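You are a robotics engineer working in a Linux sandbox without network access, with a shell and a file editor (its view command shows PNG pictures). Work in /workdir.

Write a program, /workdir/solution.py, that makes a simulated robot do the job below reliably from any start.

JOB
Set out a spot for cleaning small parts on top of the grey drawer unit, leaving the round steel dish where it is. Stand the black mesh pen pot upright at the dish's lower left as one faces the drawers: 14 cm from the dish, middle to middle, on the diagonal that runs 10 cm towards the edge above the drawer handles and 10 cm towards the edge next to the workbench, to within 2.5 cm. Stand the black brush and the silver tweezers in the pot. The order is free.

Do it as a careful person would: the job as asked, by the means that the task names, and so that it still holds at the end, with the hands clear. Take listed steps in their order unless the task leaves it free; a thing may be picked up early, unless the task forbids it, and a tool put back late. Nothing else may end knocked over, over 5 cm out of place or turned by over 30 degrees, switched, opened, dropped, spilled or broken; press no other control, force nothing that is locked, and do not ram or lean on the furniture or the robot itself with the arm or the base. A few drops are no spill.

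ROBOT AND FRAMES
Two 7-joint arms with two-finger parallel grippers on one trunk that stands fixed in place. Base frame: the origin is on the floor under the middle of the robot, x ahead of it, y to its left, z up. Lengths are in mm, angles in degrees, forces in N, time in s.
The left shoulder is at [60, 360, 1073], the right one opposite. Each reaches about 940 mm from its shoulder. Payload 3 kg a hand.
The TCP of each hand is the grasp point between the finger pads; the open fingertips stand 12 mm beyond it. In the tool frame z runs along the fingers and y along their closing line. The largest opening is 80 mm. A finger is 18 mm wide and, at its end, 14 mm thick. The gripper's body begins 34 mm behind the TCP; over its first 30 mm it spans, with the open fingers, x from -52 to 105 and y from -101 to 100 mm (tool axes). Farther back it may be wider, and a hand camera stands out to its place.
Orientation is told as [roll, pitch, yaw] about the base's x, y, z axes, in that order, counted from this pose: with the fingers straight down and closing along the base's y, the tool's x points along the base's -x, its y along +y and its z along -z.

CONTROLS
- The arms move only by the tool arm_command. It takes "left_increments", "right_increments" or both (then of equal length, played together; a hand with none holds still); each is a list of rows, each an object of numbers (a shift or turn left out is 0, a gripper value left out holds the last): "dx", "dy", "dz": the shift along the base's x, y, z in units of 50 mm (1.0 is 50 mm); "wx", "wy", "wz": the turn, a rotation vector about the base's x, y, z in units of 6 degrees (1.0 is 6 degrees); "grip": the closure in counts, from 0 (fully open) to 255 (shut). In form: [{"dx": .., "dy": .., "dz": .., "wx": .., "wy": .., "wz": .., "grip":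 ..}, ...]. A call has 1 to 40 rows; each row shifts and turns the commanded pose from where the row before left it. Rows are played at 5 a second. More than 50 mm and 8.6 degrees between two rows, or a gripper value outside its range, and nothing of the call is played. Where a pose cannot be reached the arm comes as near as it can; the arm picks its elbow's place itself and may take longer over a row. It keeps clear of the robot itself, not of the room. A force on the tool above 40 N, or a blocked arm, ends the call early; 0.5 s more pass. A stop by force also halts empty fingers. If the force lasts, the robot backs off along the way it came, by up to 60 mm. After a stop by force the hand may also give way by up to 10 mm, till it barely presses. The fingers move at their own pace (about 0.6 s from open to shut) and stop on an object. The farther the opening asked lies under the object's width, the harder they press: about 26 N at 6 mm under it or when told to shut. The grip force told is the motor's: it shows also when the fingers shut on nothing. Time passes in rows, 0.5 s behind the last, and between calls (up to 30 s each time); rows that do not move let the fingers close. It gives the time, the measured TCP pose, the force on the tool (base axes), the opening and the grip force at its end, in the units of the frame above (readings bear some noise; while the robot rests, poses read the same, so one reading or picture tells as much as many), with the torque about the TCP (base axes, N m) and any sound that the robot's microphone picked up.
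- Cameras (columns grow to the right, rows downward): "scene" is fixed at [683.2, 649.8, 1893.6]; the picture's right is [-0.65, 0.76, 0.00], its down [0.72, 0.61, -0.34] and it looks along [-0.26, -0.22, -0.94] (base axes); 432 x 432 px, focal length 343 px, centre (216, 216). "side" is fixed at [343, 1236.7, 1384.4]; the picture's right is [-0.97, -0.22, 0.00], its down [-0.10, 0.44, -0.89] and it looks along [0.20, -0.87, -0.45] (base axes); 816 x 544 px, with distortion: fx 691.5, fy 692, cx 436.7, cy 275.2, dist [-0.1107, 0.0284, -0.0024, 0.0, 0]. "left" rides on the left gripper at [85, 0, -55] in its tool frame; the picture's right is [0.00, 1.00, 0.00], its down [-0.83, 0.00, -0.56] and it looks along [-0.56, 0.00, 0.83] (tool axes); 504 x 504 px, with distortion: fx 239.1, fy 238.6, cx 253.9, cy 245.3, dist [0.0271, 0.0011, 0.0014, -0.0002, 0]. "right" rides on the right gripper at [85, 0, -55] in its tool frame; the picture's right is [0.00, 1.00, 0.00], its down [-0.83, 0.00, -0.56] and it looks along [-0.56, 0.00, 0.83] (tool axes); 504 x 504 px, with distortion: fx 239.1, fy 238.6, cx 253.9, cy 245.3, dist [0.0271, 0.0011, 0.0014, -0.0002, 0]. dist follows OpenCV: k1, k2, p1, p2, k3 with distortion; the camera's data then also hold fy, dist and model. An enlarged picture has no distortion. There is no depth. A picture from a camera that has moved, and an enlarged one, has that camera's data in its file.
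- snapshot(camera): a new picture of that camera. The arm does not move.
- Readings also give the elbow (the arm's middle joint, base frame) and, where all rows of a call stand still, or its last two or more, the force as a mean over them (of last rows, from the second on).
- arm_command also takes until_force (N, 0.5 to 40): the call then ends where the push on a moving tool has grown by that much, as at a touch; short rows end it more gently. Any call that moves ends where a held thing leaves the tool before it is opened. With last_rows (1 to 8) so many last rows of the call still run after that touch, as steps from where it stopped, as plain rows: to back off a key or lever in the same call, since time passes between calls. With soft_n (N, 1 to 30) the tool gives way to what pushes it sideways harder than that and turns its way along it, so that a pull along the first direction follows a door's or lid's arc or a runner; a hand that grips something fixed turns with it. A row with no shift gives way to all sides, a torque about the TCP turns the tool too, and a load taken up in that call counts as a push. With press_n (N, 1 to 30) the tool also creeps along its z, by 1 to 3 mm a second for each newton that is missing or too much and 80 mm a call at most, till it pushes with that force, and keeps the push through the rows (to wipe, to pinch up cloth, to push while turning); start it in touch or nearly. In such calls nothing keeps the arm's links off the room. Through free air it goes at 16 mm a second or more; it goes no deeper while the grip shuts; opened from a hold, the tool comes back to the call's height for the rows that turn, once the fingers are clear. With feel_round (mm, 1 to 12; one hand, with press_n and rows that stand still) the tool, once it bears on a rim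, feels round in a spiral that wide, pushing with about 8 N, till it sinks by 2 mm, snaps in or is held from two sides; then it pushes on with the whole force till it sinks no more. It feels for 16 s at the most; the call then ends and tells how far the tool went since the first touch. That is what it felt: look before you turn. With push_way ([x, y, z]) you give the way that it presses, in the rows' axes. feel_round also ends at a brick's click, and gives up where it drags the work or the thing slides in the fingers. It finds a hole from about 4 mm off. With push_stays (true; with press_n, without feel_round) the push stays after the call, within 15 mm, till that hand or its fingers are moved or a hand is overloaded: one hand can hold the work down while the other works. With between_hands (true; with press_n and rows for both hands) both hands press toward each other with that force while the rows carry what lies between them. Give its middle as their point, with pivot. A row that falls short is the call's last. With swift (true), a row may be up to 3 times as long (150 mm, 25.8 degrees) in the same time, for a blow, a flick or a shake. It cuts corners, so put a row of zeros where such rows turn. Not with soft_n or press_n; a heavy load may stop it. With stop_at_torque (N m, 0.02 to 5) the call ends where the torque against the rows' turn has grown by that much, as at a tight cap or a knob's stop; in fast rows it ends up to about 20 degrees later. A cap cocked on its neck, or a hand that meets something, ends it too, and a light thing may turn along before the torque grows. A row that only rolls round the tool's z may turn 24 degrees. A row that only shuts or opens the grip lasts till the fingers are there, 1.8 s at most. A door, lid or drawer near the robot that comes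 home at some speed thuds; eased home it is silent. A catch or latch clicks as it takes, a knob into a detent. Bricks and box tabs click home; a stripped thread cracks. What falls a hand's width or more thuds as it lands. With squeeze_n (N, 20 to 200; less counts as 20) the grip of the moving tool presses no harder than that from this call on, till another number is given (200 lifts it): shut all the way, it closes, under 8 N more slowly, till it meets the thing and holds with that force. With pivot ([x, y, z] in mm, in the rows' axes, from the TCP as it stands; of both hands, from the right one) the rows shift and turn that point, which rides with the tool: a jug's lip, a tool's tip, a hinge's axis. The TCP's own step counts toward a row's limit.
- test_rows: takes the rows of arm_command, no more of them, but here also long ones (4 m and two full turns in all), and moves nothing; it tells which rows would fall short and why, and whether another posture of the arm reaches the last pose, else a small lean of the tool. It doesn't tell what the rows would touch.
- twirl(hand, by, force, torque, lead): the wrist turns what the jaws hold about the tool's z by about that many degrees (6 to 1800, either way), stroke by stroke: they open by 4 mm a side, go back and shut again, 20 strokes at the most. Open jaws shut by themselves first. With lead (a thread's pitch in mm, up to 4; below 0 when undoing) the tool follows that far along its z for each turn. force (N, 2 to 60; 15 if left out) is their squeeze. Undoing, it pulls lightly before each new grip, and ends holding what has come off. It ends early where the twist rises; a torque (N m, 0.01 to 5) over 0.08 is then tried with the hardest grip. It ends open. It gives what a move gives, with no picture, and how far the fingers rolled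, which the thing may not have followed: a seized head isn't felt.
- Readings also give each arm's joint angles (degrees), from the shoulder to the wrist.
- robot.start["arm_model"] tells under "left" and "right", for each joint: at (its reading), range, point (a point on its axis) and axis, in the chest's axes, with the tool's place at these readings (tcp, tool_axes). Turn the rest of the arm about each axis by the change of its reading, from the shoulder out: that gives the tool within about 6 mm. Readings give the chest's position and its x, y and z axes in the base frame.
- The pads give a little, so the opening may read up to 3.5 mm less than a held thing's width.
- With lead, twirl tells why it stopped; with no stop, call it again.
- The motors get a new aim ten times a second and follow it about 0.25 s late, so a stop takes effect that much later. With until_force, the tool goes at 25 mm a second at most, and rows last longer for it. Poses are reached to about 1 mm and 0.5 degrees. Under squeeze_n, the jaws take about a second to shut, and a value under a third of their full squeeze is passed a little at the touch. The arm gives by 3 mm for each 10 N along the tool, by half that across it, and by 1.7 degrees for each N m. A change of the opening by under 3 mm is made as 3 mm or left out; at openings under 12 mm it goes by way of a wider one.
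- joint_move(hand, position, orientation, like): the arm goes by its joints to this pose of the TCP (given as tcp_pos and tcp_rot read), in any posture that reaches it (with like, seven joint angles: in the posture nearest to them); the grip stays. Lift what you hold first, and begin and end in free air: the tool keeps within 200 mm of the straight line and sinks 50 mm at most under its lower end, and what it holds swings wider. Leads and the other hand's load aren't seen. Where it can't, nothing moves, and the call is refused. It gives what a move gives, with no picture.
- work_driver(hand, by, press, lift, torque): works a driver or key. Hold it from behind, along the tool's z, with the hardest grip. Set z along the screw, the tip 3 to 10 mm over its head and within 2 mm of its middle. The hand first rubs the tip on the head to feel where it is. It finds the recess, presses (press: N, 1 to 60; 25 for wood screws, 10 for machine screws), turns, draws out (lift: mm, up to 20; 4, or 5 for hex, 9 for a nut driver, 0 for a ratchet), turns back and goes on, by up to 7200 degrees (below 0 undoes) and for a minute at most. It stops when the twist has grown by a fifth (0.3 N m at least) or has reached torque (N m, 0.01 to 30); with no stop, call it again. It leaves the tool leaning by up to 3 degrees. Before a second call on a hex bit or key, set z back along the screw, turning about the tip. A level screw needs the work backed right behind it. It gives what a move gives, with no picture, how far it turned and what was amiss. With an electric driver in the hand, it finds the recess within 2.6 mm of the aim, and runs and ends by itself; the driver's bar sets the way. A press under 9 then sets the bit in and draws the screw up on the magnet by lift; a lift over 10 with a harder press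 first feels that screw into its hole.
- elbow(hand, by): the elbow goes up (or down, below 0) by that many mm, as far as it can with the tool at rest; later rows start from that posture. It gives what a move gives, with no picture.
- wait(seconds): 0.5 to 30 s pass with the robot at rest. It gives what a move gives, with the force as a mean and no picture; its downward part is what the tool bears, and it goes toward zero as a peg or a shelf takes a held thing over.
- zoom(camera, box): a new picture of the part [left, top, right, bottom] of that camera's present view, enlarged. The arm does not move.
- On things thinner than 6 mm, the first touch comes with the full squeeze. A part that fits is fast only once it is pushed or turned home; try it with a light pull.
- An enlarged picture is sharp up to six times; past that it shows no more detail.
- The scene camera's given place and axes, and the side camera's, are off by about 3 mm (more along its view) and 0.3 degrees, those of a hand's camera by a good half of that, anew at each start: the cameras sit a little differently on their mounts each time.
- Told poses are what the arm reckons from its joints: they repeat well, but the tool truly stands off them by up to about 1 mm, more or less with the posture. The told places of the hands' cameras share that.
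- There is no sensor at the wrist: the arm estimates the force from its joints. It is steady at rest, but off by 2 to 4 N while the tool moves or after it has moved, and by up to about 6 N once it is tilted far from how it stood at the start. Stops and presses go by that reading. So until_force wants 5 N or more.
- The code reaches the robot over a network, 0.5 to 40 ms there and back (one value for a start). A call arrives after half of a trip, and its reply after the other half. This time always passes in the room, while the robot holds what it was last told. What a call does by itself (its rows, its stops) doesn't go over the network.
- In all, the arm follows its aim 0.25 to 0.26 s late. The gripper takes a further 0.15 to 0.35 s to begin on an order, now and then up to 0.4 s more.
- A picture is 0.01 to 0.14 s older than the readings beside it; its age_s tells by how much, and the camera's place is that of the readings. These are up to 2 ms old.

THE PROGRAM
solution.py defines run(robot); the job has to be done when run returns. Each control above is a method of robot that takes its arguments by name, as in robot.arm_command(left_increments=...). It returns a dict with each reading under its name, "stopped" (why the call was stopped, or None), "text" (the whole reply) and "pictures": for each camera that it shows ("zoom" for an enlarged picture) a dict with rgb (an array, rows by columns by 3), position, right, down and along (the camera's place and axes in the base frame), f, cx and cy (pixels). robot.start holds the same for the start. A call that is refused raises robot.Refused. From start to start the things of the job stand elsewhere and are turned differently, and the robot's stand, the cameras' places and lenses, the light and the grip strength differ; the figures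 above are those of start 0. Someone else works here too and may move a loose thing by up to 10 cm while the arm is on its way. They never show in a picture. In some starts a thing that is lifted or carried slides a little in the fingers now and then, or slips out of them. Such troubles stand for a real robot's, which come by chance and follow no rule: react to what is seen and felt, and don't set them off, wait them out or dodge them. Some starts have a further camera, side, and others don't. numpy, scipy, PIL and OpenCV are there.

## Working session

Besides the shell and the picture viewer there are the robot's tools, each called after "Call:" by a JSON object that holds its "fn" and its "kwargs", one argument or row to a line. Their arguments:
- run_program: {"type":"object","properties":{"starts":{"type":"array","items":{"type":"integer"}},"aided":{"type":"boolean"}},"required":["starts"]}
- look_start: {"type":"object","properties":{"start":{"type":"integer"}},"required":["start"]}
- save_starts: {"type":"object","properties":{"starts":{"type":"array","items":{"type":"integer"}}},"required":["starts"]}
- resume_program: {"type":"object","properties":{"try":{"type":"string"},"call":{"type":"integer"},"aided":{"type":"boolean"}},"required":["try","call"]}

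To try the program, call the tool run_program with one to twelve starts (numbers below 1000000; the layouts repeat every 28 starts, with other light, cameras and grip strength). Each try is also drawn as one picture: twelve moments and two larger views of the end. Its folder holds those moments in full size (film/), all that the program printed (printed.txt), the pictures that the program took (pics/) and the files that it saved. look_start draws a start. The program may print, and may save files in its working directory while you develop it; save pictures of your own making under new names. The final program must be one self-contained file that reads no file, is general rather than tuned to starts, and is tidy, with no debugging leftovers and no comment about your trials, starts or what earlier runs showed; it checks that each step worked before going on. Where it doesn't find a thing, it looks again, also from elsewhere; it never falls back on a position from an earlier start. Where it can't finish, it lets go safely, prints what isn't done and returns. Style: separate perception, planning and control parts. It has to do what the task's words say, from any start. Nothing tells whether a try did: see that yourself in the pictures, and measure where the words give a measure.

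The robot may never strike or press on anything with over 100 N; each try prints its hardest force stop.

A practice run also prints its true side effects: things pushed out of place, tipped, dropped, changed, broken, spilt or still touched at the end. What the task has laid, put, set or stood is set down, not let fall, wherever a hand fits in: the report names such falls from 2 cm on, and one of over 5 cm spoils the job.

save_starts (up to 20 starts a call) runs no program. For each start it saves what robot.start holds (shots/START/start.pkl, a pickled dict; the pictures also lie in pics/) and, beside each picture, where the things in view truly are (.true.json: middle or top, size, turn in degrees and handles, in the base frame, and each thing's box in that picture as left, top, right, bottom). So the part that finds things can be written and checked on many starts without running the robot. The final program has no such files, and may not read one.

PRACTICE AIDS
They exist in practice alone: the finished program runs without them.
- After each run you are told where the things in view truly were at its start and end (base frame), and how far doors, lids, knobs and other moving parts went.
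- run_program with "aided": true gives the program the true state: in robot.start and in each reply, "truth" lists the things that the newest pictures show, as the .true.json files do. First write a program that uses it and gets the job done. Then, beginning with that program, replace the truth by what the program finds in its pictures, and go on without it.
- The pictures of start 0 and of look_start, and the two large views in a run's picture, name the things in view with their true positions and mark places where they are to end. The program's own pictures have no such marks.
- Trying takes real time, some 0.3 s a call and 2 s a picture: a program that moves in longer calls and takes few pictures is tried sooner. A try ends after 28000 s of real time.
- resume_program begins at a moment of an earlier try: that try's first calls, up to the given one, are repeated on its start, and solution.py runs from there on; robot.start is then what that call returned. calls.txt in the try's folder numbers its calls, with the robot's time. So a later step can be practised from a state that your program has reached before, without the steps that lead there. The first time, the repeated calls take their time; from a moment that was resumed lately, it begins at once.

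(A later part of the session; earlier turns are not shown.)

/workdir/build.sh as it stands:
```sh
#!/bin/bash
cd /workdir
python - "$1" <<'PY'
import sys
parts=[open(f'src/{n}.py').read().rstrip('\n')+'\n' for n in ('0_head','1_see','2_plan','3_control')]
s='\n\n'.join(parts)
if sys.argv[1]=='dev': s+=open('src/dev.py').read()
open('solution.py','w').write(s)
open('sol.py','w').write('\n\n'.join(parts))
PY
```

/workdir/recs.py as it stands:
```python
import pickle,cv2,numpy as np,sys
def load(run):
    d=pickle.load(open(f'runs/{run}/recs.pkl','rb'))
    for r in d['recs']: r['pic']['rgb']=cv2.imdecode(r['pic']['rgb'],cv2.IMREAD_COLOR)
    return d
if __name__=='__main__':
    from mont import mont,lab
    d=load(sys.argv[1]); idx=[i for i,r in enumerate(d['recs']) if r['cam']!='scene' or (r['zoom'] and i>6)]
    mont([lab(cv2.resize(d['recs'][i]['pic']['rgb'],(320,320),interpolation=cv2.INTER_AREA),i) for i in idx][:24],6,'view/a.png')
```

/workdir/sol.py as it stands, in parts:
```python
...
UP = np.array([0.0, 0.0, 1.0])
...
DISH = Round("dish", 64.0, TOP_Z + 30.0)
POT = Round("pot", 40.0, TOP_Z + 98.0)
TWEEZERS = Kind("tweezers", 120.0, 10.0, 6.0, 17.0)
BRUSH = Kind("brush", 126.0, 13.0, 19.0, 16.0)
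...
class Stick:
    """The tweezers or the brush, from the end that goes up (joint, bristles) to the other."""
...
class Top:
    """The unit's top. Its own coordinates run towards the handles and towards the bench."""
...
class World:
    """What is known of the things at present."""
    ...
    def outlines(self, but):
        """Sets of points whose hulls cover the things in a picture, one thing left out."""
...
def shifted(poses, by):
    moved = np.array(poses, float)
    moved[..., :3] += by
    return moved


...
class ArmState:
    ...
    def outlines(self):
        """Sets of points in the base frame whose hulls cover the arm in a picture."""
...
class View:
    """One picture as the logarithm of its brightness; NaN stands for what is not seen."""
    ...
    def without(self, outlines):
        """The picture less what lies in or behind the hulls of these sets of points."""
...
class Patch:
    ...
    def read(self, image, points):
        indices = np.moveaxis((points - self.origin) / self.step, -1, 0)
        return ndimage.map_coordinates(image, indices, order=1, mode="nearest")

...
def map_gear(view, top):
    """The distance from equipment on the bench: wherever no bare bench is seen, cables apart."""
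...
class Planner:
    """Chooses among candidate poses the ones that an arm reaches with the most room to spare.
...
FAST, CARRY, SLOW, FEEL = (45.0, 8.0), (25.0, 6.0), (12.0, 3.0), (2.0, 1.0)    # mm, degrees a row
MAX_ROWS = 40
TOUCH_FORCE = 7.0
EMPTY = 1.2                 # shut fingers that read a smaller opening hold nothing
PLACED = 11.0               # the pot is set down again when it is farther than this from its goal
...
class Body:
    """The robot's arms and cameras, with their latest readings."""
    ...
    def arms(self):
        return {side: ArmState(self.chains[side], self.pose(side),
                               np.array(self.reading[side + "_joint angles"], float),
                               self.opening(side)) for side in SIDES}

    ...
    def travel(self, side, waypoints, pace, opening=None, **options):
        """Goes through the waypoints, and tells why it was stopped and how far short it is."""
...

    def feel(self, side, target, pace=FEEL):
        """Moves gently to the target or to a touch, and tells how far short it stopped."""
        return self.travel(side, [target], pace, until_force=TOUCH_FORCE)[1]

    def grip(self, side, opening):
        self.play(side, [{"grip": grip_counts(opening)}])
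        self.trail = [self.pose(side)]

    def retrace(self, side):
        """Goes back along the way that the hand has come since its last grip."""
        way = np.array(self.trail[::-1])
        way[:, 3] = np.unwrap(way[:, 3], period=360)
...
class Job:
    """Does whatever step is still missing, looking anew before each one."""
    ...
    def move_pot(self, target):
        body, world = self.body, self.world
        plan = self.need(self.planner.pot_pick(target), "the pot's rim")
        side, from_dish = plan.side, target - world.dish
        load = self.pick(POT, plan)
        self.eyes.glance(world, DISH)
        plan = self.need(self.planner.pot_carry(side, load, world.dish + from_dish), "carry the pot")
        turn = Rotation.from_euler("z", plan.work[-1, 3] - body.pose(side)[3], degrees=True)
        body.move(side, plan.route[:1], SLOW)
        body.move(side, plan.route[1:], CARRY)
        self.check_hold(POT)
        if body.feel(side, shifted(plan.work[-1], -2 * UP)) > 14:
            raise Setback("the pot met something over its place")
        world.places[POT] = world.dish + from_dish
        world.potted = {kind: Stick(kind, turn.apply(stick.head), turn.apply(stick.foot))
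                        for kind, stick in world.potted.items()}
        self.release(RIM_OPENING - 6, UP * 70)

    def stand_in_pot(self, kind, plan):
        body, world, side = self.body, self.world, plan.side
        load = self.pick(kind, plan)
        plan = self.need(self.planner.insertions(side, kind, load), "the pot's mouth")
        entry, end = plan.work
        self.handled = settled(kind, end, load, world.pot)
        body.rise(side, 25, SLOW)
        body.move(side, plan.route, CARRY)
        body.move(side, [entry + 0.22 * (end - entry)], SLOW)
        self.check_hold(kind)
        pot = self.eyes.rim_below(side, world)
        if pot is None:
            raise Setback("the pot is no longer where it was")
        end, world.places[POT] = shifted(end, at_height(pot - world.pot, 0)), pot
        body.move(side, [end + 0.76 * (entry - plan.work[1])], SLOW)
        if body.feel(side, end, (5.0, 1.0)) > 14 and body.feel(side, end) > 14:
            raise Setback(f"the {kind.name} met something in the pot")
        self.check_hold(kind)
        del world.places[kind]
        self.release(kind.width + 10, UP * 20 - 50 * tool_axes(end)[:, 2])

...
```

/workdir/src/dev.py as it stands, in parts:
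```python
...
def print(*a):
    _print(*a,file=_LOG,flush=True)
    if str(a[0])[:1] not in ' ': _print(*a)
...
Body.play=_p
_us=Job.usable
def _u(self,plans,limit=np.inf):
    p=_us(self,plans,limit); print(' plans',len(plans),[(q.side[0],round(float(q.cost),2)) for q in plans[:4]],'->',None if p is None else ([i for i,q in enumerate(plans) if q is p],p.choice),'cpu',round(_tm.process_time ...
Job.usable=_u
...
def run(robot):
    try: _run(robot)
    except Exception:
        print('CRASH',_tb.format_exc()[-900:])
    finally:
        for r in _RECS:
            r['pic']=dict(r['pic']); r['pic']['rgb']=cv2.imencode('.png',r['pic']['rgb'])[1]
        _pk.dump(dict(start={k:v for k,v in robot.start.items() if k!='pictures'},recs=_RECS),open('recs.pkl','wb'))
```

View /workdir/view/a.png

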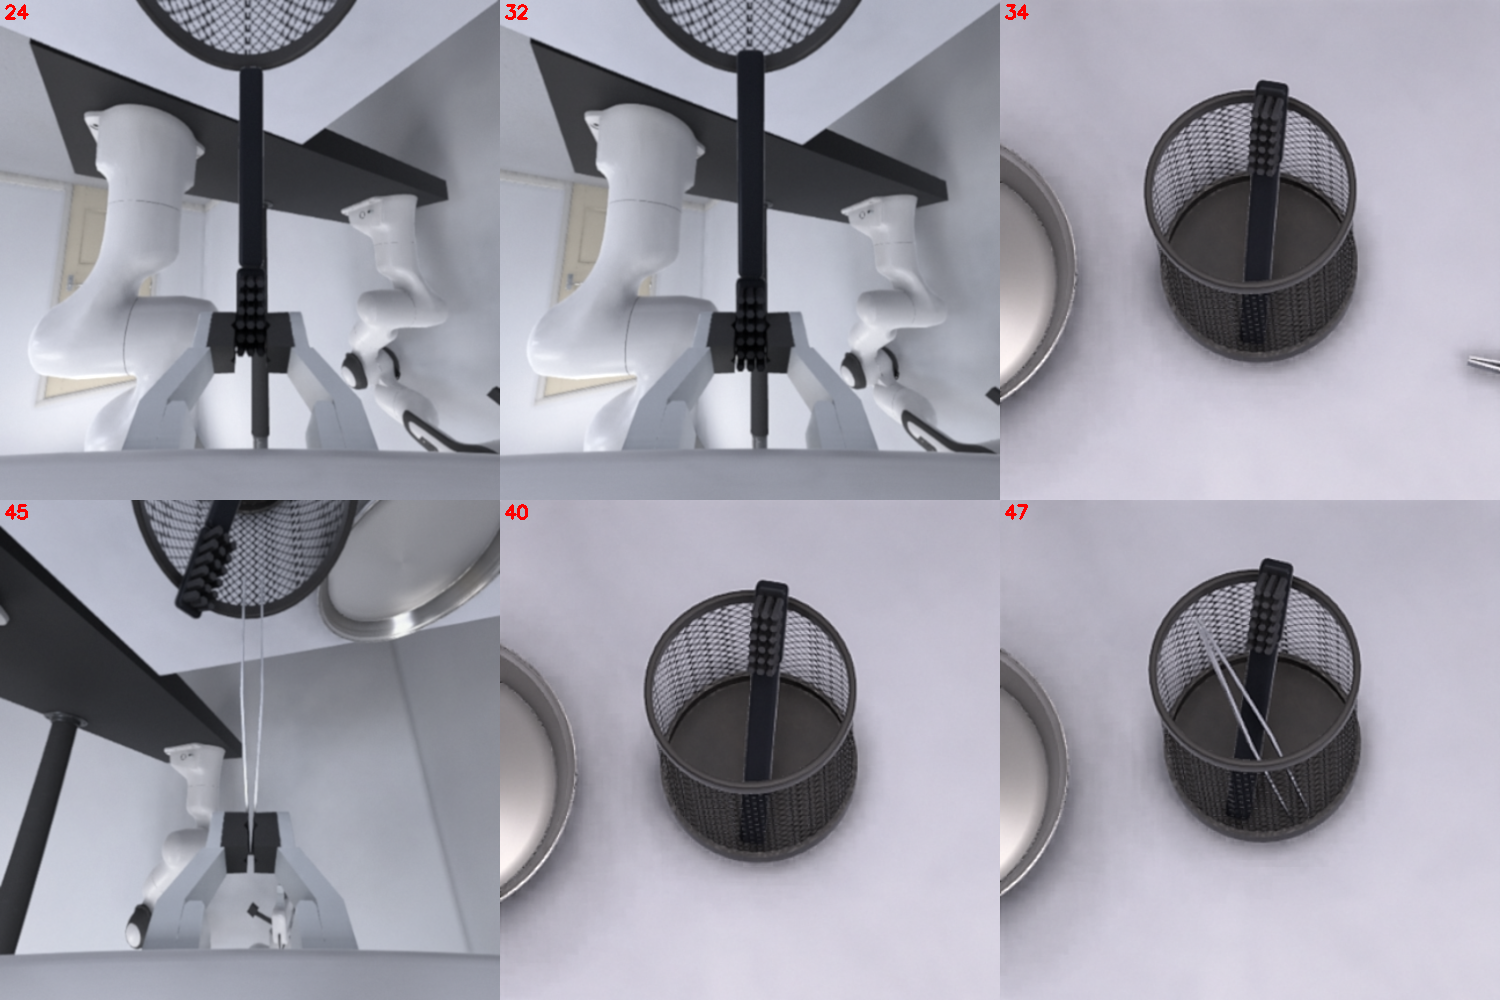

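```bash
cd /workdir && python - <<'EOF'
import re
s=open('src/dev.py').read()
s=s.replace("_us=Job.usable\n","""_STATES=[]
def _plain(p): return (p.head.copy(),p.foot.copy()) if isinstance(p,Stick) else np.array(p)
def _state(job):
    w=job.world
    _STATES.append(dict(top=(w.top.centre,w.top.heading),places={k.name:_plain(v) for k,v in w.places.items()},potted={k.name:_plain(v) for k,v in w.potted.items()},reading={k:v for k,v in job.body.reading.items() if k not in('pictures','text','truth','arm_model')},offset=job.eyes.offset,load=getattr(job,'_load',None)))
    return len(_STATES)-1
_pi=Job.pick
def _pick(self,*a):
    self._load=_pi(self,*a); return self._load
Job.pick=_pick
_us=Job.usable
""")
s=s.replace("print(' plans',len(plans)","print(f' plans S{_state(self)}',len(plans)")
s=s.replace("recs=_RECS)","recs=_RECS,states=_STATES)")
open('src/dev.py','w').write(s)

s=open('src/3_control.py').read()
s=s.replace("TOUCH_FORCE = 7.0\n","TOUCH_FORCES = (7.0, 11.0, 15.0)\n")
s=s.replace('''        """Moves gently to the target or to a touch, and tells how far short it stopped."""
        return self.travel(side, [target], pace, until_force=TOUCH_FORCE)[1]
''','''        """Moves gently to the target or to a touch, and tells how far short it stopped.

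        Friction in the joints can pass for a light touch, so an early one is tried more firmly.
        """
        for force in TOUCH_FORCES:
            stopped, short = self.travel(side, [target], pace, until_force=force)
            if not stopped or short < slack:
                break
        return short
''').replace("def feel(self, side, target, pace=FEEL):","def feel(self, side, target, slack=2.5, pace=FEEL):")
s=s.replace("body.feel(side, shifted(plan.work[-1], -2 * UP)) > 14","body.feel(side, shifted(plan.work[-1], -2 * UP), 5.0) > 10")
s=s.replace("if body.feel(side, end, (5.0, 1.0)) > 14 and body.feel(side, end) > 14:","if body.feel(side, end, 8.0, (5.0, 1.0)) > 14:")
open('src/3_control.py','w').write(s)
EOF
cat > rp.py <<'EOF'
"""offline replay of planner states"""
import recs,numpy as np,sol
from sol import *
TH={t.name:t for t in (DISH,POT,TWEEZERS,BRUSH)}
class R: pass
def body_at(d,reading):
    r=R(); r.start=d['start']; b=Body(r); b.reading=reading; return b
def view_of(d,i,offset=0.0):
    r=d['recs'][i]; b=body_at(d,r['reading'])
    return View(r['pic'],offset).without([p for a in b.arms().values() for p in a.outlines()])
def state(d,n):
    s=d['states'][n]; top=Top(*s['top'])
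    un=lambda k,v: Stick(TH[k],*v) if isinstance(v,tuple) else v
    w=World(top,map_gear(view_of(d,0),top),{TH[k]:un(k,v) for k,v in s['places'].items()},{TH[k]:un(k,v) for k,v in s['potted'].items()})
    b=body_at(d,s['reading'])
    return Planner(w,b.arms()),b,s
EOF
./build.sh dev
```

```text
(no output)
```

Call:
{"fn": "run_program", "kwargs": {
  "starts": [1,2,3,4,5,6]
}}

```text
start 1: the program ran to its end; ended at 314 s after 208 calls; force stops 0; side effects: none; picture: runs/006_start1/film.png
truly, at the start (base frame, mm): pen pot middle [540.0, 28.0, 849.0], turned 24.0 degrees; top of the drawer unit top [728.0, -106.0, 800.0], turned 135.0 degrees; antistatic brush middle [878.0, 19.0, 809.0], turned 154.0 degrees; tweezers middle [501.0, -192.0, 803.0], turned -45.0 degrees; extractor fan middle [830.0, 372.0, 896.0], turned to -0.0 degrees (shut 0.0, open 360.0); steel parts dish middle [684.0, -86.0, 815.0], turned 135.0 degrees; fume extractor middle [827.0, 375.0, 890.0], turned -135.0 degrees; extractor key middle [764.0, 356.0, 828.0], slid to -0.0 (shut 0.0, open 2.0)
truly, at the end (base frame, mm): pen pot middle [687.0, 53.0, 849.0], turned 15.0 degrees; top of the drawer unit top [728.0, -106.0, 800.0], turned 135.0 degrees; antistatic brush middle [690.0, 53.0, 861.0], turned -132.0 degrees; tweezers middle [554.0, -59.0, 804.0], turned -71.0 degrees
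truly, parts that move: extractor fan turns from 0 (shut) to 360 (open) degrees: -0 at the start, -0 to -0 on the way, -0 at the end; extractor key slides from 0 (shut) to 2 (open) mm: -0 at the start, -0 to -0 on the way, -0 at the end; top drawer slides from 0 (shut) to 475 (open) mm: 0 at the start, 0 to 0 on the way, 0 at the end; second drawer slides from 0 (shut) to 475 (open) mm: 0 at the start, 0 to 0 on the way, 0 at the end; third drawer slides from 0 (shut) to 475 (open) mm: 0 at the start, 0 to 0 on the way, 0 at the end
Setback: the pot met something over its place
Setback: the right hand did not arrive (stopped in row 10 (right hand): the held thing left the tool; the commanded pose is now the measured one)
Setback: the tweezers is no longer where it was
Setback: the tweezers is no longer where it was
Not done: the tweezers could not be stood in the pot

start 2: the program ran to its end; ended at 101 s after 80 calls; force stops 0; side effects: none; picture: runs/006_start2/film.png
truly, at the start (base frame, mm): pen pot middle [422.0, -165.0, 849.0], turned 130.0 degrees; top of the drawer unit top [658.0, -106.0, 800.0], turned 135.0 degrees; antistatic brush middle [777.0, -211.0, 809.0], turned 91.0 degrees; tweezers middle [486.0, -260.0, 803.0], turned -76.0 degrees; steel parts dish middle [643.0, -136.0, 815.0], turned 135.0 degrees
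truly, at the end (base frame, mm): pen pot middle [642.0, 5.0, 849.0], turned 133.0 degrees; top of the drawer unit top [658.0, -106.0, 800.0], turned 135.0 degrees; antistatic brush middle [650.0, 8.0, 863.0], turned 109.0 degrees; tweezers middle [640.0, 6.0, 855.0], turned -76.0 degrees; sponge middle [495.0, 566.0, 816.0]
truly, parts that move: top drawer slides from 0 (shut) to 475 (open) mm: 0 at the start, 0 to 0 on the way, 0 at the end; second drawer slides from 0 (shut) to 475 (open) mm: 0 at the start, 0 to 0 on the way, 0 at the end; extractor key slides from 0 (shut) to 2 (open) mm: -0 at the start, -0 to -0 on the way, -0 at the end; extractor fan turns from 0 (shut) to 360 (open) degrees: -0 at the start, -0 to -0 on the way, -0 at the end; third drawer slides from 0 (shut) to 475 (open) mm: 0 at the start, 0 to 0 on the way, 0 at the end

start 3: the program ran to its end; ended at 144 s after 108 calls; force stops 0; side effects: none; picture: runs/006_start3/film.png
truly, at the start (base frame, mm): pen pot middle [407.0, -4.0, 849.0], turned -140.0 degrees; top of the drawer unit top [658.0, -106.0, 800.0], turned 135.0 degrees; antistatic brush middle [650.0, 137.0, 809.0], turned -171.0 degrees; tweezers middle [328.0, -68.0, 803.0], turned 155.0 degrees; steel parts dish middle [585.0, -144.0, 815.0], turned 135.0 degrees; extractor fan middle [759.0, 372.0, 896.0], turned to -0.0 degrees (shut 0.0, open 360.0); fume extractor middle [757.0, 375.0, 890.0], turned -135.0 degrees; extractor key middle [693.0, 356.0, 828.0], slid to -0.0 (shut 0.0, open 2.0)
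truly, at the end (base frame, mm): pen pot middle [582.0, -6.0, 849.0], turned -135.0 degrees; top of the drawer unit top [658.0, -106.0, 800.0], turned 135.0 degrees; antistatic brush middle [579.0, -16.0, 863.0], turned 164.0 degrees; tweezers middle [583.0, -4.0, 855.0], turned -138.0 degrees; sponge middle [495.0, 566.0, 816.0]
truly, parts that move: extractor fan turns from 0 (shut) to 360 (open) degrees: -0 at the start, -0 to -0 on the way, -0 at the end; extractor key slides from 0 (shut) to 2 (open) mm: -0 at the start, -0 to -0 on the way, -0 at the end; top drawer slides from 0 (shut) to 475 (open) mm: 0 at the start, 0 to 0 on the way, 0 at the end; second drawer slides from 0 (shut) to 475 (open) mm: 0 at the start, 0 to 0 on the way, 0 at the end; third drawer slides from 0 (shut) to 475 (open) mm: 0 at the start, 0 to 0 on the way, 0 at the end; temperature dial turns from 0 (shut) to 250 (open) degrees: 0 at the start, 0 to 0 on the way, 0 at the end
Setback: the brush is no longer where it was

start 4: the program ran to its end; ended at 165 s after 135 calls; force stops 0; side effects: none; picture: runs/006_start4/film.png
truly, at the start (base frame, mm): pen pot middle [429.0, -224.0, 849.0], turned -13.0 degrees; top of the drawer unit top [658.0, -177.0, 800.0], turned 135.0 degrees; antistatic brush middle [748.0, 4.0, 809.0], turned -139.0 degrees; tweezers middle [645.0, 41.0, 803.0], turned 170.0 degrees; steel parts dish middle [670.0, -262.0, 815.0], turned 135.0 degrees
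truly, at the end (base frame, mm): pen pot middle [671.0, -120.0, 849.0], turned -9.0 degrees; top of the drawer unit top [658.0, -177.0, 800.0], turned 135.0 degrees; antistatic brush middle [671.0, -113.0, 862.0], turned -180.0 degrees; tweezers middle [682.0, -128.0, 859.0], turned 140.0 degrees; sponge middle [495.0, 495.0, 816.0]; alcohol pad tin middle [576.0, 435.0, 809.0], turned -135.0 degrees
truly, parts that move: top drawer slides from 0 (shut) to 475 (open) mm: 0 at the start, 0 to 0 on the way, 0 at the end; second drawer slides from 0 (shut) to 475 (open) mm: 0 at the start, 0 to 0 on the way, 0 at the end; extractor key slides from 0 (shut) to 2 (open) mm: -0 at the start, -0 to -0 on the way, -0 at the end; third drawer slides from 0 (shut) to 475 (open) mm: 0 at the start, 0 to 0 on the way, 0 at the end; extractor fan turns from 0 (shut) to 360 (open) degrees: -0 at the start, -0 to -0 on the way, -0 at the end; temperature dial turns from 0 (shut) to 250 (open) degrees: 0 at the start, 0 to 0 on the way, 0 at the end

start 5: the program ran to its end; ended at 103 s after 77 calls; force stops 0; side effects: none; picture: runs/006_start5/film.png
truly, at the start (base frame, mm): pen pot middle [462.0, -34.0, 849.0], turned -40.0 degrees; top of the drawer unit top [658.0, -106.0, 800.0], turned 135.0 degrees; antistatic brush middle [713.0, 135.0, 809.0], turned 156.0 degrees; tweezers middle [557.0, 84.0, 803.0], turned 63.0 degrees; extractor fan middle [759.0, 372.0, 896.0], turned to -0.0 degrees (shut 0.0, open 360.0); steel parts dish middle [653.0, -181.0, 815.0], turned 135.0 degrees; fume extractor middle [757.0, 375.0, 890.0], turned -135.0 degrees; extractor key middle [693.0, 356.0, 828.0], slid to -0.0 (shut 0.0, open 2.0); alcohol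 pad tin middle [576.0, 506.0, 809.0], turned -135.0 degrees; brass wool tip cleaner middle [766.0, 514.0, 814.0], turned 135.0 degrees; sponge middle [495.0, 566.0, 816.0]
truly, at the end (base frame, mm): pen pot middle [656.0, -44.0, 849.0], turned -40.0 degrees; top of the drawer unit top [658.0, -106.0, 800.0], turned 135.0 degrees; antistatic brush middle [661.0, -41.0, 862.0], turned 131.0 degrees; tweezers middle [647.0, -53.0, 859.0], turned 52.0 degrees; sponge middle [495.0, 566.0, 816.0]
truly, parts that move: extractor fan turns from 0 (shut) to 360 (open) degrees: -0 at the start, -0 to -0 on the way, -0 at the end; extractor key slides from 0 (shut) to 2 (open) mm: -0 at the start, -0 to -0 on the way, -0 at the end; top drawer slides from 0 (shut) to 475 (open) mm: 0 at the start, 0 to 0 on the way, 0 at the end; second drawer slides from 0 (shut) to 475 (open) mm: 0 at the start, 0 to 0 on the way, 0 at the end; third drawer slides from 0 (shut) to 475 (open) mm: 0 at the start, 0 to 0 on the way, 0 at the end; temperature dial turns from 0 (shut) to 250 (open) degrees: 0 at the start, 0 to 0 on the way, 0 at the end

start 6: the program ran to its end; ended at 138 s after 114 calls; force stops 0; side effects: none; picture: runs/006_start6/film.png
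truly, at the start (base frame, mm): pen pot middle [492.0, -112.0, 849.0], turned 75.0 degrees; top of the drawer unit top [693.0, -141.0, 800.0], turned 135.0 degrees; antistatic brush middle [836.0, -316.0, 809.0], turned -98.0 degrees; tweezers middle [592.0, 143.0, 803.0], turned -10.0 degrees; steel parts dish middle [692.0, -187.0, 815.0], turned 135.0 degrees; extractor fan middle [795.0, 337.0, 896.0], turned to -0.0 degrees (shut 0.0, open 360.0); fume extractor middle [792.0, 339.0, 890.0], turned -135.0 degrees; extractor key middle [728.0, 321.0, 828.0], slid to -0.0 (shut 0.0, open 2.0)
truly, at the end (base frame, mm): pen pot middle [697.0, -50.0, 849.0], turned 75.0 degrees; top of the drawer unit top [693.0, -141.0, 800.0], turned 135.0 degrees; antistatic brush middle [748.0, -421.0, 809.0], turned -141.0 degrees; tweezers middle [689.0, -41.0, 858.0], turned -45.0 degrees; sponge middle [530.0, 530.0, 816.0]
truly, parts that move: extractor fan turns from 0 (shut) to 360 (open) degrees: -0 at the start, -0 to -0 on the way, -0 at the end; extractor key slides from 0 (shut) to 2 (open) mm: -0 at the start, -0 to -0 on the way, -0 at the end; top drawer slides from 0 (shut) to 475 (open) mm: 0 at the start, 0 to 0 on the way, 0 at the end; second drawer slides from 0 (shut) to 475 (open) mm: 0 at the start, 0 to 0 on the way, 0 at the end; third drawer slides from 0 (shut) to 475 (open) mm: 0 at the start, 0 to 0 on the way, 0 at the end
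Setback: the right hand did not arrive (stopped in row 4 (right hand): the held thing left the tool; the commanded pose is now the measured one)
Setback: the right hand did not arrive (stopped in row 11 (right hand): the held thing left the tool; the commanded pose is now the measured one)
Setback: the brush is no longer where it was
Not done: the brush could not be stood in the pot
```

```bash
cd /workdir && cat > lg.sh <<'EOF'
#!/bin/bash
# compact log
grep -v "pic#.*zoom" runs/$1/log.txt | sed -e 's/ q=\[[^]]*\]//' -e 's/np.float64//g' -e 's/stopped in row/row/' -e 's/(right hand)//;s/(left hand)//' -e 's/ cpu .*//' | cut -c1-170
EOF
chmod +x lg.sh; ./lg.sh 006_start1 | grep -v "dish near.*r30\|pot near.*r30"
```

```text
   top: c=[727.2, -103.5] h=135.0 s=0.87
 plans S0 4 [('l', 0.14), ('l', 0.27), ('l', 0.63), ('l', 0.75)] -> ([0], None)
 t=3.9 l n=10  pose=[329.7, 380.2, 1179.5, 0.1, 0.0, 0.0] F=[1.4, 0.4, 1.4] open=80.0  
 plans S1 4 [('r', 0.12), ('r', 0.14), ('r', 0.6), ('r', 0.62)] -> ([0], None)
 t=5.9 r n=7  pose=[329.6, -380.2, 1180.5, -0.0, 0.1, 0.0] F=[-0.7, 1.4, -1.4] open=80.0  
  pic#0 scene
  pic#1 left
  pic#2 right
   top: c=[727.3, -103.7] h=135.1 s=0.88
 STEP survey []
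   dish near [727.0, -104.0] r400: [682.3, -83.0] s=0.82
   pot near [727.0, -104.0] r400: [536.3, 31.3] s=0.83
   brush near [586.0, 37.0] r135: c=[522.5, -17.7] h=23.9 s=0.12
   brush near [709.0, 161.0] r135: c=[876.4, 23.5] h=155.2 s=0.43
   brush near [462.0, -86.0] r135: c=[500.1, -187.8] h=-45.2 s=0.49
   brush near [727.0, -104.0] r135: c=[875.7, 22.8] h=154.0 s=0.64
   brush near [876.0, 23.0] r30: c=[876.6, 22.6] h=-25.5 s=0.77
   tweezers near [586.0, 37.0] r135: c=[523.9, 117.5] h=-134.3 s=0.19
   tweezers near [709.0, 161.0] r135: c=[565.2, 164.5] h=44.8 s=0.21
   tweezers near [462.0, -86.0] r135: c=[500.6, -190.5] h=-45.0 s=0.78
   tweezers near [501.0, -191.0] r30: c=[500.3, -190.2] h=-45.2 s=0.80
 STEP move_pot [[682.0, 55.0]]
 plans S2 4 [('l', 0.26), ('l', 0.27), ('r', 0.28), ('r', 0.29)] -> ([0], RimGrip(around=(60.0), flipped=False, opening=30.0))
 t=19.8 l n=14  pose=[555.0, 63.4, 959.1, -29.7, -0.2, 0.0] F=[0.8, 0.1, 1.1] open=29.8  
  pic#12 left
   pot near [537.0, 31.0] r25: [540.6, 28.6] s=0.88
 t=20.7 l n=2  pose=[560.3, 61.2, 921.4, -30.3, 0.3, -0.1] F=[0.3, 0.6, 0.6] open=29.8  
  pic#13 left
   pot near [541.0, 29.0] r25: [540.3, 29.3] s=0.90
 t=25.1 l n=19 UF pose=[558.7, 63.1, 884.4, -29.9, 0.0, 0.0] F=[0.8, -0.1, 1.0] open=29.8  
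  pic#14 left
   pot near [540.0, 29.0] r25: [538.1, 30.9] s=0.96
 t=26.3 l n=1  pose=[558.8, 63.2, 884.5, -29.9, -0.1, 0.0] F=[1.2, -0.3, 1.4] open=4.2  
   dish near [686.0, -89.0] r110: [685.3, -86.2] s=0.83
 plans S3 6 [('l', 0.08), ('l', 0.18), ('l', 0.22), ('l', 0.29)] -> ([0], None)
 t=27.4 l n=2  pose=[558.4, 63.5, 896.5, -29.9, 0.0, 0.1] F=[0.8, 0.3, -0.1] open=2.9  
 t=29.1 l n=6  pose=[703.3, 88.8, 896.3, -29.9, 0.0, 0.0] F=[0.2, -0.4, 1.1] open=2.9  
 t=30.5 l n=7 UF pose=[703.5, 89.1, 896.3, -29.9, 0.1, -0.0] F=[0.3, -0.8, 1.2] open=2.9 STOP row 4 : TOUCH 
 t=32.0 l n=7 UF pose=[703.9, 89.0, 896.3, -29.9, 0.1, -0.0] F=[0.5, -0.7, 1.2] open=2.9 STOP row 5 : TOUCH 
 t=33.8 l n=7 UF pose=[704.0, 88.8, 896.3, -29.9, 0.0, 0.0] F=[-0.4, 0.4, 0.5] open=2.9 STOP row 6 : TOUCH 
Setback: the pot met something over its place
 t=36.1 l n=9  pose=[557.7, 63.1, 896.2, -29.9, 0.0, -0.1] F=[-0.3, 0.5, 4.5] open=2.9  
 t=37.0 l n=2 UF pose=[559.2, 62.5, 896.3, -30.0, -0.1, -0.1] F=[-1.2, 0.8, 8.5] open=2.9  
 t=38.4 l n=1  pose=[559.0, 62.5, 896.3, -29.9, 0.1, -0.0] F=[1.7, 0.1, 0.3] open=24.0  
 t=39.3 l n=2  pose=[559.5, 63.9, 942.4, -29.9, -0.5, 0.0] F=[0.5, -0.5, -0.5] open=24.0  
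 STEP survey []
 plans S4 4 [('l', 0.18), ('l', 0.25), ('l', 0.66), ('l', 0.73)] -> ([0], None)
 t=43.0 l n=15  pose=[329.8, 378.9, 1180.1, -0.2, 0.2, 0.0] F=[1.0, -0.8, 0.3] open=24.0  
   mouth change 0
   brush near [881.0, 21.0] r30: c=[881.0, 20.4] h=-25.5 s=0.77
   tweezers near [504.0, -192.0] r30: c=[504.8, -192.7] h=-45.2 s=0.81
 plans S5 2 [('l', 1.7), ('l', 1.91)] -> ([0], Pinch(along=(38.5), pitch=30.0, flipped=False, opening=36.0))
 STEP lay_handier ['brush', '']
 t=56.9 l n=47  pose=[859.9, 30.9, 891.7, 154.5, 0.3, 30.1] F=[0.1, 0.5, 0.9] open=35.8  
  pic#20 left
   brush near [881.0, 20.0] r25: c=[877.9, 19.2] h=-26.0 s=0.73
 t=58.1 l n=3  pose=[856.0, 30.0, 838.3, 154.0, -0.2, 30.2] F=[0.7, 0.2, 1.8] open=35.8  
  pic#21 left
   brush near [878.0, 19.0] r25: c=[879.5, 18.2] h=-25.9 s=0.73
 t=61.2 l n=12 UF pose=[857.0, 29.2, 815.1, 154.1, 0.1, 29.5] F=[-0.1, 0.9, 3.4] open=35.8  
  pic#22 left
   brush near [879.0, 18.0] r25: c=[879.2, 18.8] h=-25.8 s=0.77
 t=62.5 l n=1  pose=[857.0, 29.2, 815.1, 154.1, 0.1, 29.5] F=[-0.1, 0.2, 1.7] open=11.8  
 plans S6 56 [('l', 2.04), ('l', 2.06), ('l', 2.14), ('l', 2.17)] -> ([0], None)
 t=64.2 l n=3  pose=[856.7, 29.0, 839.4, 154.1, 0.1, 29.5] F=[0.1, 1.2, 0.5] open=11.8  
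 t=68.5 l n=19  pose=[632.1, -245.2, 828.1, 179.8, -0.2, 29.7] F=[-0.2, 0.2, 1.3] open=11.8  
 t=70.4 l n=7 UF pose=[631.9, -245.7, 816.4, -179.7, 0.2, 29.6] F=[-0.6, 1.9, 5.6] open=11.8  
 t=72.0 l n=1  pose=[631.7, -245.8, 816.3, -179.7, 0.2, 29.6] F=[-0.7, 1.1, 1.6] open=24.0  
 t=73.1 l n=3  pose=[631.8, -245.1, 873.2, -179.7, 0.1, 29.5] F=[-0.4, -0.3, 0.2] open=24.0  
 STEP survey []
 plans S7 8 [('l', 0.83), ('l', 1.29), ('l', 20.63), ('l', 20.9)] -> ([0], None)
 t=79.6 l n=29  pose=[329.2, 378.8, 1180.9, 0.1, 0.1, 0.0] F=[1.2, 1.0, 0.6] open=24.0  
   mouth change 0
   brush near [657.0, -245.0] r30: c=[658.3, -244.4] h=0.9 s=0.74
   tweezers near [505.0, -193.0] r30: c=[504.2, -192.1] h=-45.2 s=0.80
 STEP move_pot [[686.0, 54.0]]
 plans S8 4 [('r', 0.28), ('r', 0.28), ('l', 0.34), ('l', 0.36)] -> ([0], RimGrip(around=(300.0), flipped=True, opening=30.0))
 t=84.5 r n=14  pose=[557.6, -0.6, 960.3, 29.9, -0.1, -0.2] F=[-1.0, 1.4, -0.7] open=29.8  
  pic#27 right
   pot near [539.0, 32.0] r25: [538.4, 29.2] s=0.90
 t=85.5 r n=2  pose=[557.2, -3.8, 920.4, 30.0, 0.3, 0.2] F=[-0.7, 1.4, 0.1] open=29.8  
  pic#28 right
   pot near [538.0, 29.0] r25: [539.4, 30.2] s=0.87
 t=89.7 r n=18 UF pose=[559.6, -2.7, 883.7, 30.0, -0.2, 0.2] F=[-0.7, 0.3, -0.9] open=29.8  
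  pic#29 right
   pot near [539.0, 30.0] r25: [539.4, 27.2] s=0.92
 t=90.8 r n=1  pose=[559.5, -2.8, 883.8, 30.0, -0.1, 0.2] F=[-0.9, 0.1, -0.5] open=2.6  
   dish near [686.0, -88.0] r110: [686.3, -86.7] s=0.82
 plans S9 6 [('r', 0.1), ('r', 0.2), ('r', 0.31), ('r', 0.32)] -> ([0], None)
 t=91.8 r n=1  pose=[559.5, -2.5, 895.4, 30.0, -0.2, -0.3] F=[0.6, 1.7, -2.0] open=2.6  
 t=93.5 r n=6  pose=[705.2, 21.6, 895.6, 30.0, 0.1, 0.2] F=[-0.7, 0.8, -2.2] open=2.6  
 t=95.4 r n=7 UF pose=[706.6, 21.2, 883.7, 30.0, 0.1, 0.2] F=[-2.0, -0.7, 3.4] open=2.6  
 t=96.9 r n=1  pose=[706.6, 21.2, 883.8, 30.0, 0.1, 0.2] F=[-1.1, -0.1, -0.1] open=24.6  
 t=98.0 r n=3  pose=[706.4, 20.9, 951.2, 30.0, 0.1, 0.2] F=[-0.7, 1.2, -0.9] open=24.6  
 STEP survey []
 plans S10 4 [('r', 0.31), ('r', 0.38), ('r', 0.79), ('r', 0.86)] -> ([0], None)
 t=102.2 r n=18  pose=[329.4, -379.4, 1179.4, 0.3, 0.0, -0.2] F=[-0.1, 1.3, -0.4] open=24.6  
   mouth change 1267
   brush near [658.0, -244.0] r30: c=[658.2, -244.4] h=1.0 s=0.74
   tweezers near [504.0, -192.0] r30: c=[504.7, -192.5] h=-45.2 s=0.80
 plans S11 2 [('r', 0.35), ('r', 0.59)] -> ([0], Pinch(along=17.0, pitch=35.0, flipped=False, opening=36.0))
 STEP stand_in_pot ['tweezers', '']
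 t=108.8 r n=21  pose=[475.6, -161.5, 891.9, 134.4, -0.3, 35.3] F=[-0.1, -0.4, 1.1] open=35.5  
  pic#35 right
   tweezers near [505.0, -193.0] r25: c=[502.3, -190.5] h=-45.3 s=0.82
 t=110.6 r n=3  pose=[472.1, -160.2, 837.3, 134.8, 0.2, 34.7] F=[0.0, -0.4, 2.8] open=35.5  
  pic#36 right
   tweezers near [502.0, -191.0] r25: c=[502.2, -190.5] h=-45.3 s=0.79
 t=113.8 r n=11 UF pose=[471.8, -159.8, 816.8, 134.8, -0.3, 34.7] F=[1.1, 0.0, 0.8] open=35.5  
  pic#37 right
   tweezers near [502.0, -190.0] r25: c=[501.9, -189.9] h=-45.4 s=0.85
 t=115.5 r n=1  pose=[471.9, -160.0, 816.8, 134.8, -0.2, 35.0] F=[1.1, 0.3, 0.1] open=2.6  
 plans S12 79 [('r', 1.33), ('r', 1.35), ('r', 1.38), ('r', 1.39)] -> ([0], None)
 t=117.0 r n=3  pose=[472.2, -160.2, 842.1, 134.8, -0.2, 35.0] F=[0.9, -0.6, 1.0] open=2.6  
 t=119.5 r n=20  pose=[566.7, -39.4, 945.0, 121.2, 0.0, 1.7] F=[0.5, 1.4, -0.4] open=0.0 STOP row 10 : the held thing left the tool 
Setback: the right hand did not arrive (row 10 : the held thing left the tool; the commanded pose is now the measured one)
 t=120.6 r n=1  pose=[566.7, -39.5, 944.9, 121.2, 0.0, 1.7] F=[0.5, 1.2, -0.3] open=24.0  
 t=121.5 r n=2  pose=[566.5, -39.8, 994.7, 121.2, 0.0, 1.7] F=[-0.3, 1.7, -1.3] open=24.0  
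 STEP survey []
 plans S13 8 [('r', 0.26), ('r', 0.38), ('r', 0.74), ('r', 0.85)] -> ([0], None)
 t=126.1 r n=20  pose=[330.3, -379.6, 1179.5, 0.2, 0.1, 0.0] F=[-0.1, 0.3, -2.0] open=24.0  
   mouth change 0
   brush near [658.0, -244.0] r30: c=[658.2, -244.4] h=1.0 s=0.74
   tweezers near [502.0, -190.0] r30: c=[467.0, -215.9] h=-48.0 s=0.10
   tweezers near [586.0, 37.0] r135: c=[561.5, -55.4] h=106.0 s=0.36
   tweezers near [709.0, 161.0] r135: c=[553.6, 149.9] h=47.7 s=0.25
   tweezers near [462.0, -86.0] r135: c=[563.4, -61.4] h=-70.7 s=0.37
   tweezers near [727.0, -104.0] r135: c=[590.7, -125.4] h=-62.7 s=0.13
   tweezers near [851.0, 20.0] r135: c=[752.9, -78.5] h=75.4 s=0.07
   tweezers near [604.0, -228.0] r135: c=[564.5, -64.0] h=-70.8 s=0.36
   tweezers near [869.0, -245.0] r135: c=[678.4, -232.4] h=-3.7 s=0.11
   tweezers near [992.0, -121.0] r135: c=[1033.4, -46.8] h=-139.0 s=0.05
   tweezers near [745.0, -369.0] r135: c=[634.4, -258.9] h=176.8 s=0.12
 plans S14 48 [('r', 0.22), ('r', 0.24), ('r', 0.24), ('r', 0.24)] -> ([0], None)
 t=143.2 r n=10  pose=[576.2, -116.8, 1013.5, -30.0, -0.4, 25.1] F=[-0.2, 1.7, -1.5] open=24.0  
  pic#51 right
   tweezers near [529.0, -90.0] r190: c=[550.4, -69.4] h=-72.1 s=0.42
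 plans S15 8 [('r', 0.22), ('r', 0.29), ('r', 0.7), ('r', 0.77)] -> ([0], None)
 t=148.3 r n=10  pose=[329.7, -379.4, 1180.2, 0.0, 0.3, -0.1] F=[0.2, 1.6, -1.5] open=24.0  
 plans S16 45 [('l', 0.37), ('r', 0.39), ('r', 0.4), ('r', 0.42)] -> ([0], None)
 t=151.8 l n=13  pose=[712.6, 148.0, 1013.7, 90.0, 0.0, 25.3] F=[1.0, 1.0, 0.8] open=24.0  
  pic#52 left
   tweezers near [713.0, 94.0] r190: c=[556.4, -59.9] h=-73.1 s=0.58
 plans S17 8 [('l', 0.38), ('l', 0.85), ('l', 20.63), ('l', 20.71)] -> ([0], None)
 t=157.5 l n=13  pose=[329.3, 380.3, 1180.9, 0.3, 0.0, -0.5] F=[1.1, -1.3, 1.2] open=24.0  
 plans S18 4 [('r', 0.34), ('r', 0.59), ('l', 0.48), ('l', 0.73)] -> ([0], Pinch(along=17.0, pitch=35.0, flipped=False, opening=36.0))
 STEP stand_in_pot ['tweezers', '']
 t=163.6 r n=18  pose=[544.2, -19.4, 890.7, 106.9, -0.2, 35.0] F=[1.1, -0.3, 1.3] open=35.8  
  pic#53 right
   tweezers near [556.0, -60.0] r25: c=[549.3, -57.7] h=107.5 s=0.43
Setback: the tweezers is no longer where it was
 STEP survey []
 plans S19 8 [('r', 0.69), ('r', 0.87), ('r', 1.19), ('r', 1.37)] -> ([0], None)
 t=168.5 r n=19  pose=[329.8, -379.6, 1178.8, 0.1, 0.2, 0.1] F=[-0.8, 0.7, 0.0] open=35.8  
   mouth change 0
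   brush near [658.0, -244.0] r30: c=[658.2, -244.4] h=1.0 s=0.74
   tweezers near [556.0, -60.0] r30: c=[563.0, -60.4] h=-70.4 s=0.42
   tweezers near [586.0, 37.0] r135: c=[561.6, -55.4] h=106.0 s=0.36
   tweezers near [709.0, 161.0] r135: c=[553.6, 149.9] h=47.8 s=0.25
   tweezers near [462.0, -86.0] r135: c=[563.4, -61.4] h=-70.7 s=0.37
   tweezers near [727.0, -104.0] r135: c=[563.7, -62.4] h=-70.4 s=0.38
   tweezers near [851.0, 20.0] r135: c=[753.0, -77.2] h=76.1 s=0.07
   tweezers near [604.0, -228.0] r135: c=[565.1, -65.7] h=-70.5 s=0.35
   tweezers near [869.0, -245.0] r135: c=[677.4, -258.5] h=4.4 s=0.12
   tweezers near [992.0, -121.0] r135: c=[1035.0, -47.2] h=-135.3 s=0.06
   tweezers near [745.0, -369.0] r135: c=[679.0, -232.8] h=-3.1 s=0.11
 plans S20 48 [('r', 0.25), ('r', 0.29), ('l', 0.33), ('r', 0.37)] -> ([0], None)
 t=186.0 r n=13  pose=[528.9, -36.6, 1014.5, 90.1, 0.1, 24.7] F=[1.5, -1.1, -0.4] open=35.8  
  pic#67 right
   tweezers near [529.0, -90.0] r190: c=[550.1, -58.5] h=108.0 s=0.44
 plans S21 8 [('r', 0.64), ('r', 0.77), ('r', 1.14), ('r', 1.27)] -> ([0], None)
 t=191.7 r n=13  pose=[329.1, -379.2, 1180.3, 0.1, 0.0, 0.1] F=[1.0, 1.8, -1.4] open=35.8  
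 plans S22 41 [('l', 0.39), ('r', 0.42), ('r', 0.48), ('l', 0.54)] -> ([0], None)
 t=195.2 l n=13  pose=[712.2, 148.6, 1013.5, 89.8, 0.0, 25.0] F=[1.3, -0.3, 1.1] open=24.0  
  pic#68 left
   tweezers near [713.0, 94.0] r190: c=[556.4, -59.1] h=-73.1 s=0.57
 plans S23 8 [('l', 0.79), ('l', 1.28), ('l', 21.05), ('l', 21.07)] -> ([0], None)
 t=200.9 l n=13  pose=[330.1, 380.2, 1180.8, 0.0, -0.2, 0.2] F=[0.3, 0.4, -0.2] open=24.0  
 plans S24 4 [('r', 0.46), ('r', 0.62), ('l', 0.87), ('l', 1.15)] -> ([0], Pinch(along=17.0, pitch=35.0, flipped=False, opening=36.0))
 STEP stand_in_pot ['tweezers', '']
 t=207.3 r n=18  pose=[544.5, -17.6, 890.4, 106.9, -0.1, 35.0] F=[0.5, -0.7, 0.9] open=35.8  
  pic#69 right
   tweezers near [556.0, -59.0] r25: c=[548.8, -57.0] h=107.2 s=0.42
Setback: the tweezers is no longer where it was
 STEP survey []
 plans S25 8 [('r', 1.13), ('r', 1.31), ('r', 1.37), ('r', 1.55)] -> ([0], None)
 t=212.2 r n=19  pose=[329.2, -381.3, 1179.1, 0.0, 0.1, -0.2] F=[0.8, 0.9, 0.2] open=35.8  
   mouth change 0
   brush near [658.0, -244.0] r30: c=[658.3, -244.4] h=1.0 s=0.74
   tweezers near [556.0, -59.0] r30: c=[562.7, -59.5] h=-70.6 s=0.42
   tweezers near [586.0, 37.0] r135: c=[563.2, -60.8] h=-70.5 s=0.36
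   tweezers near [709.0, 161.0] r135: c=[553.7, 150.0] h=47.6 s=0.24
   tweezers near [462.0, -86.0] r135: c=[563.4, -61.4] h=-70.7 s=0.37
   tweezers near [727.0, -104.0] r135: c=[563.7, -62.4] h=-70.5 s=0.38
   tweezers near [851.0, 20.0] r135: c=[752.9, -80.9] h=75.2 s=0.07
   tweezers near [604.0, -228.0] r135: c=[564.4, -63.9] h=-70.6 s=0.35
   tweezers near [869.0, -245.0] r135: c=[677.7, -258.3] h=4.0 s=0.12
   tweezers near [992.0, -121.0] r135: c=[1037.7, -45.3] h=-133.8 s=0.05
   tweezers near [745.0, -369.0] r135: c=[677.4, -232.7] h=-3.0 s=0.12
 plans S26 48 [('r', 0.37), ('r', 0.54), ('r', 0.61), ('r', 0.62)] -> ([0], None)
 t=231.9 r n=25  pose=[476.5, -90.9, 1013.9, -179.9, 0.1, 25.1] F=[-0.3, 0.1, 1.1] open=35.8  
  pic#83 right
   tweezers near [529.0, -90.0] r190: c=[550.8, -65.9] h=-71.5 s=0.46
 plans S27 8 [('r', 1.14), ('r', 1.35), ('r', 1.38), ('r', 1.59)] -> ([0], None)
 t=239.9 r n=25  pose=[329.4, -378.7, 1180.1, -0.1, -0.1, 0.0] F=[-0.4, 1.2, -2.2] open=35.8  
 plans S28 46 [('r', 0.46), ('l', 0.52), ('r', 0.77), ('l', 0.84)] -> ([0], None)
 t=245.7 r n=25  pose=[658.8, 93.9, 1013.9, -180.0, -0.1, 25.1] F=[0.9, 0.3, 1.1] open=35.8  
  pic#84 right
   tweezers near [713.0, 94.0] r190: c=[555.5, -63.3] h=-72.7 s=0.46
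 plans S29 8 [('r', 1.23), ('r', 1.47), ('r', 1.6), ('r', 1.83)] -> ([0], None)
 t=253.8 r n=25  pose=[328.8, -378.8, 1179.6, -0.1, 0.0, 0.1] F=[-0.3, 1.8, -1.3] open=35.8  
 plans S30 24 [('r', 0.45), ('r', 0.64), ('r', 0.93), ('r', 0.94)] -> ([0], None)
 t=259.7 r n=25  pose=[675.5, -287.7, 1013.5, 179.9, 0.1, 25.2] F=[0.4, -0.1, 1.5] open=35.8  
  pic#85 right
   tweezers near [728.0, -288.0] r190: c=[559.7, -64.8] h=-74.0 s=0.35
 plans S31 8 [('r', 1.22), ('r', 1.4), ('r', 1.46), ('r', 1.64)] -> ([0], None)
 t=267.7 r n=25  pose=[329.6, -378.4, 1179.5, -0.0, -0.1, -0.5] F=[-0.7, 1.1, -1.5] open=35.8  
 plans S32 4 [('r', 0.58), ('r', 0.81), ('r', 1.03), ('r', 2.12)] -> ([0], None)
 t=273.4 r n=25  pose=[857.6, -103.0, 1013.3, -179.8, -0.1, 25.3] F=[0.7, 0.6, -0.8] open=35.8  
  pic#86 right
   tweezers near [911.0, -104.0] r190: c=[786.4, -55.2] h=-92.6 s=0.08
 plans S33 8 [('r', 1.33), ('r', 1.58), ('r', 21.58), ('r', 21.59)] -> ([0], None)
 t=281.5 r n=25  pose=[329.4, -378.4, 1179.1, -0.0, 0.3, 0.1] F=[0.5, 0.5, -0.2] open=35.8  
 plans S34 4 [('l', 1.6), ('l', 1.67), ('r', 1.89), ('r', 2.01)] -> ([0], Pinch(along=16.0, pitch=35.0, flipped=False, opening=36.0))
 STEP stand_in_pot ['brush', '']
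 t=289.5 l n=27  pose=[611.1, -244.8, 891.9, -178.9, 0.0, 35.0] F=[-0.7, 1.5, 1.3] open=35.8  
  pic#87 left
   brush near [658.0, -244.0] r25: c=[655.8, -245.4] h=0.0 s=0.78
 t=290.8 l n=3  pose=[608.6, -244.8, 837.7, 179.8, -0.1, 35.0] F=[-0.7, 0.8, 0.2] open=35.8  
  pic#88 left
   brush near [656.0, -245.0] r25: c=[655.8, -245.4] h=-0.0 s=0.78
 t=293.7 l n=11 UF pose=[608.7, -246.2, 815.3, 179.8, -0.2, 34.9] F=[-0.8, 0.7, 1.8] open=35.8  
  pic#89 left
   brush near [656.0, -245.0] r25: c=[656.3, -246.4] h=-0.0 s=0.79
 t=295.0 l n=1  pose=[608.7, -246.4, 815.5, -179.7, -0.1, 35.0] F=[-0.1, 0.6, 3.0] open=11.8  
 plans S35 32 [('l', 2.07), ('l', 2.56), ('l', 2.57), ('l', 2.59)] -> ([0], None)
 t=296.8 l n=3  pose=[608.6, -245.7, 840.1, -179.7, -0.2, 34.9] F=[-0.4, 1.5, 0.0] open=11.8  
 t=300.7 l n=17  pose=[653.4, 20.1, 1049.7, -135.0, 0.4, -36.9] F=[1.5, -0.3, -0.2] open=11.8  
 t=301.8 l n=3  pose=[660.9, 27.1, 1019.6, -134.6, -0.1, -36.9] F=[1.3, -0.9, 0.3] open=11.8  
  pic#90 left
   pot near [689.0, 55.0] r10: [689.1, 52.7] s=0.96
 t=302.6 l n=1  pose=[661.4, 25.0, 1018.6, -135.1, -0.1, -36.9] F=[2.1, -0.4, 0.3] open=11.8  
 t=307.5 l n=22 UF pose=[685.8, 47.1, 920.2, -135.2, 0.3, -37.5] F=[1.6, -1.0, 1.2] open=11.8  
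 t=308.4 l n=1  pose=[685.8, 47.1, 920.2, -135.2, 0.3, -37.4] F=[1.6, -1.0, 1.3] open=23.0  
 t=309.6 l n=3  pose=[706.7, 68.6, 980.2, -135.2, 0.3, -37.4] F=[2.2, -1.0, -0.2] open=23.0  
 STEP survey []
 plans S36 8 [('l', 0.83), ('l', 0.96), ('l', 1.3), ('l', 1.44)] -> ([0], None)
 t=314.1 l n=20  pose=[330.3, 379.7, 1177.9, 0.2, -0.1, -0.3] F=[0.9, -0.6, -0.4] open=23.0  
   mouth change 1290
Not done: the tweezers could not be stood in the pot
```

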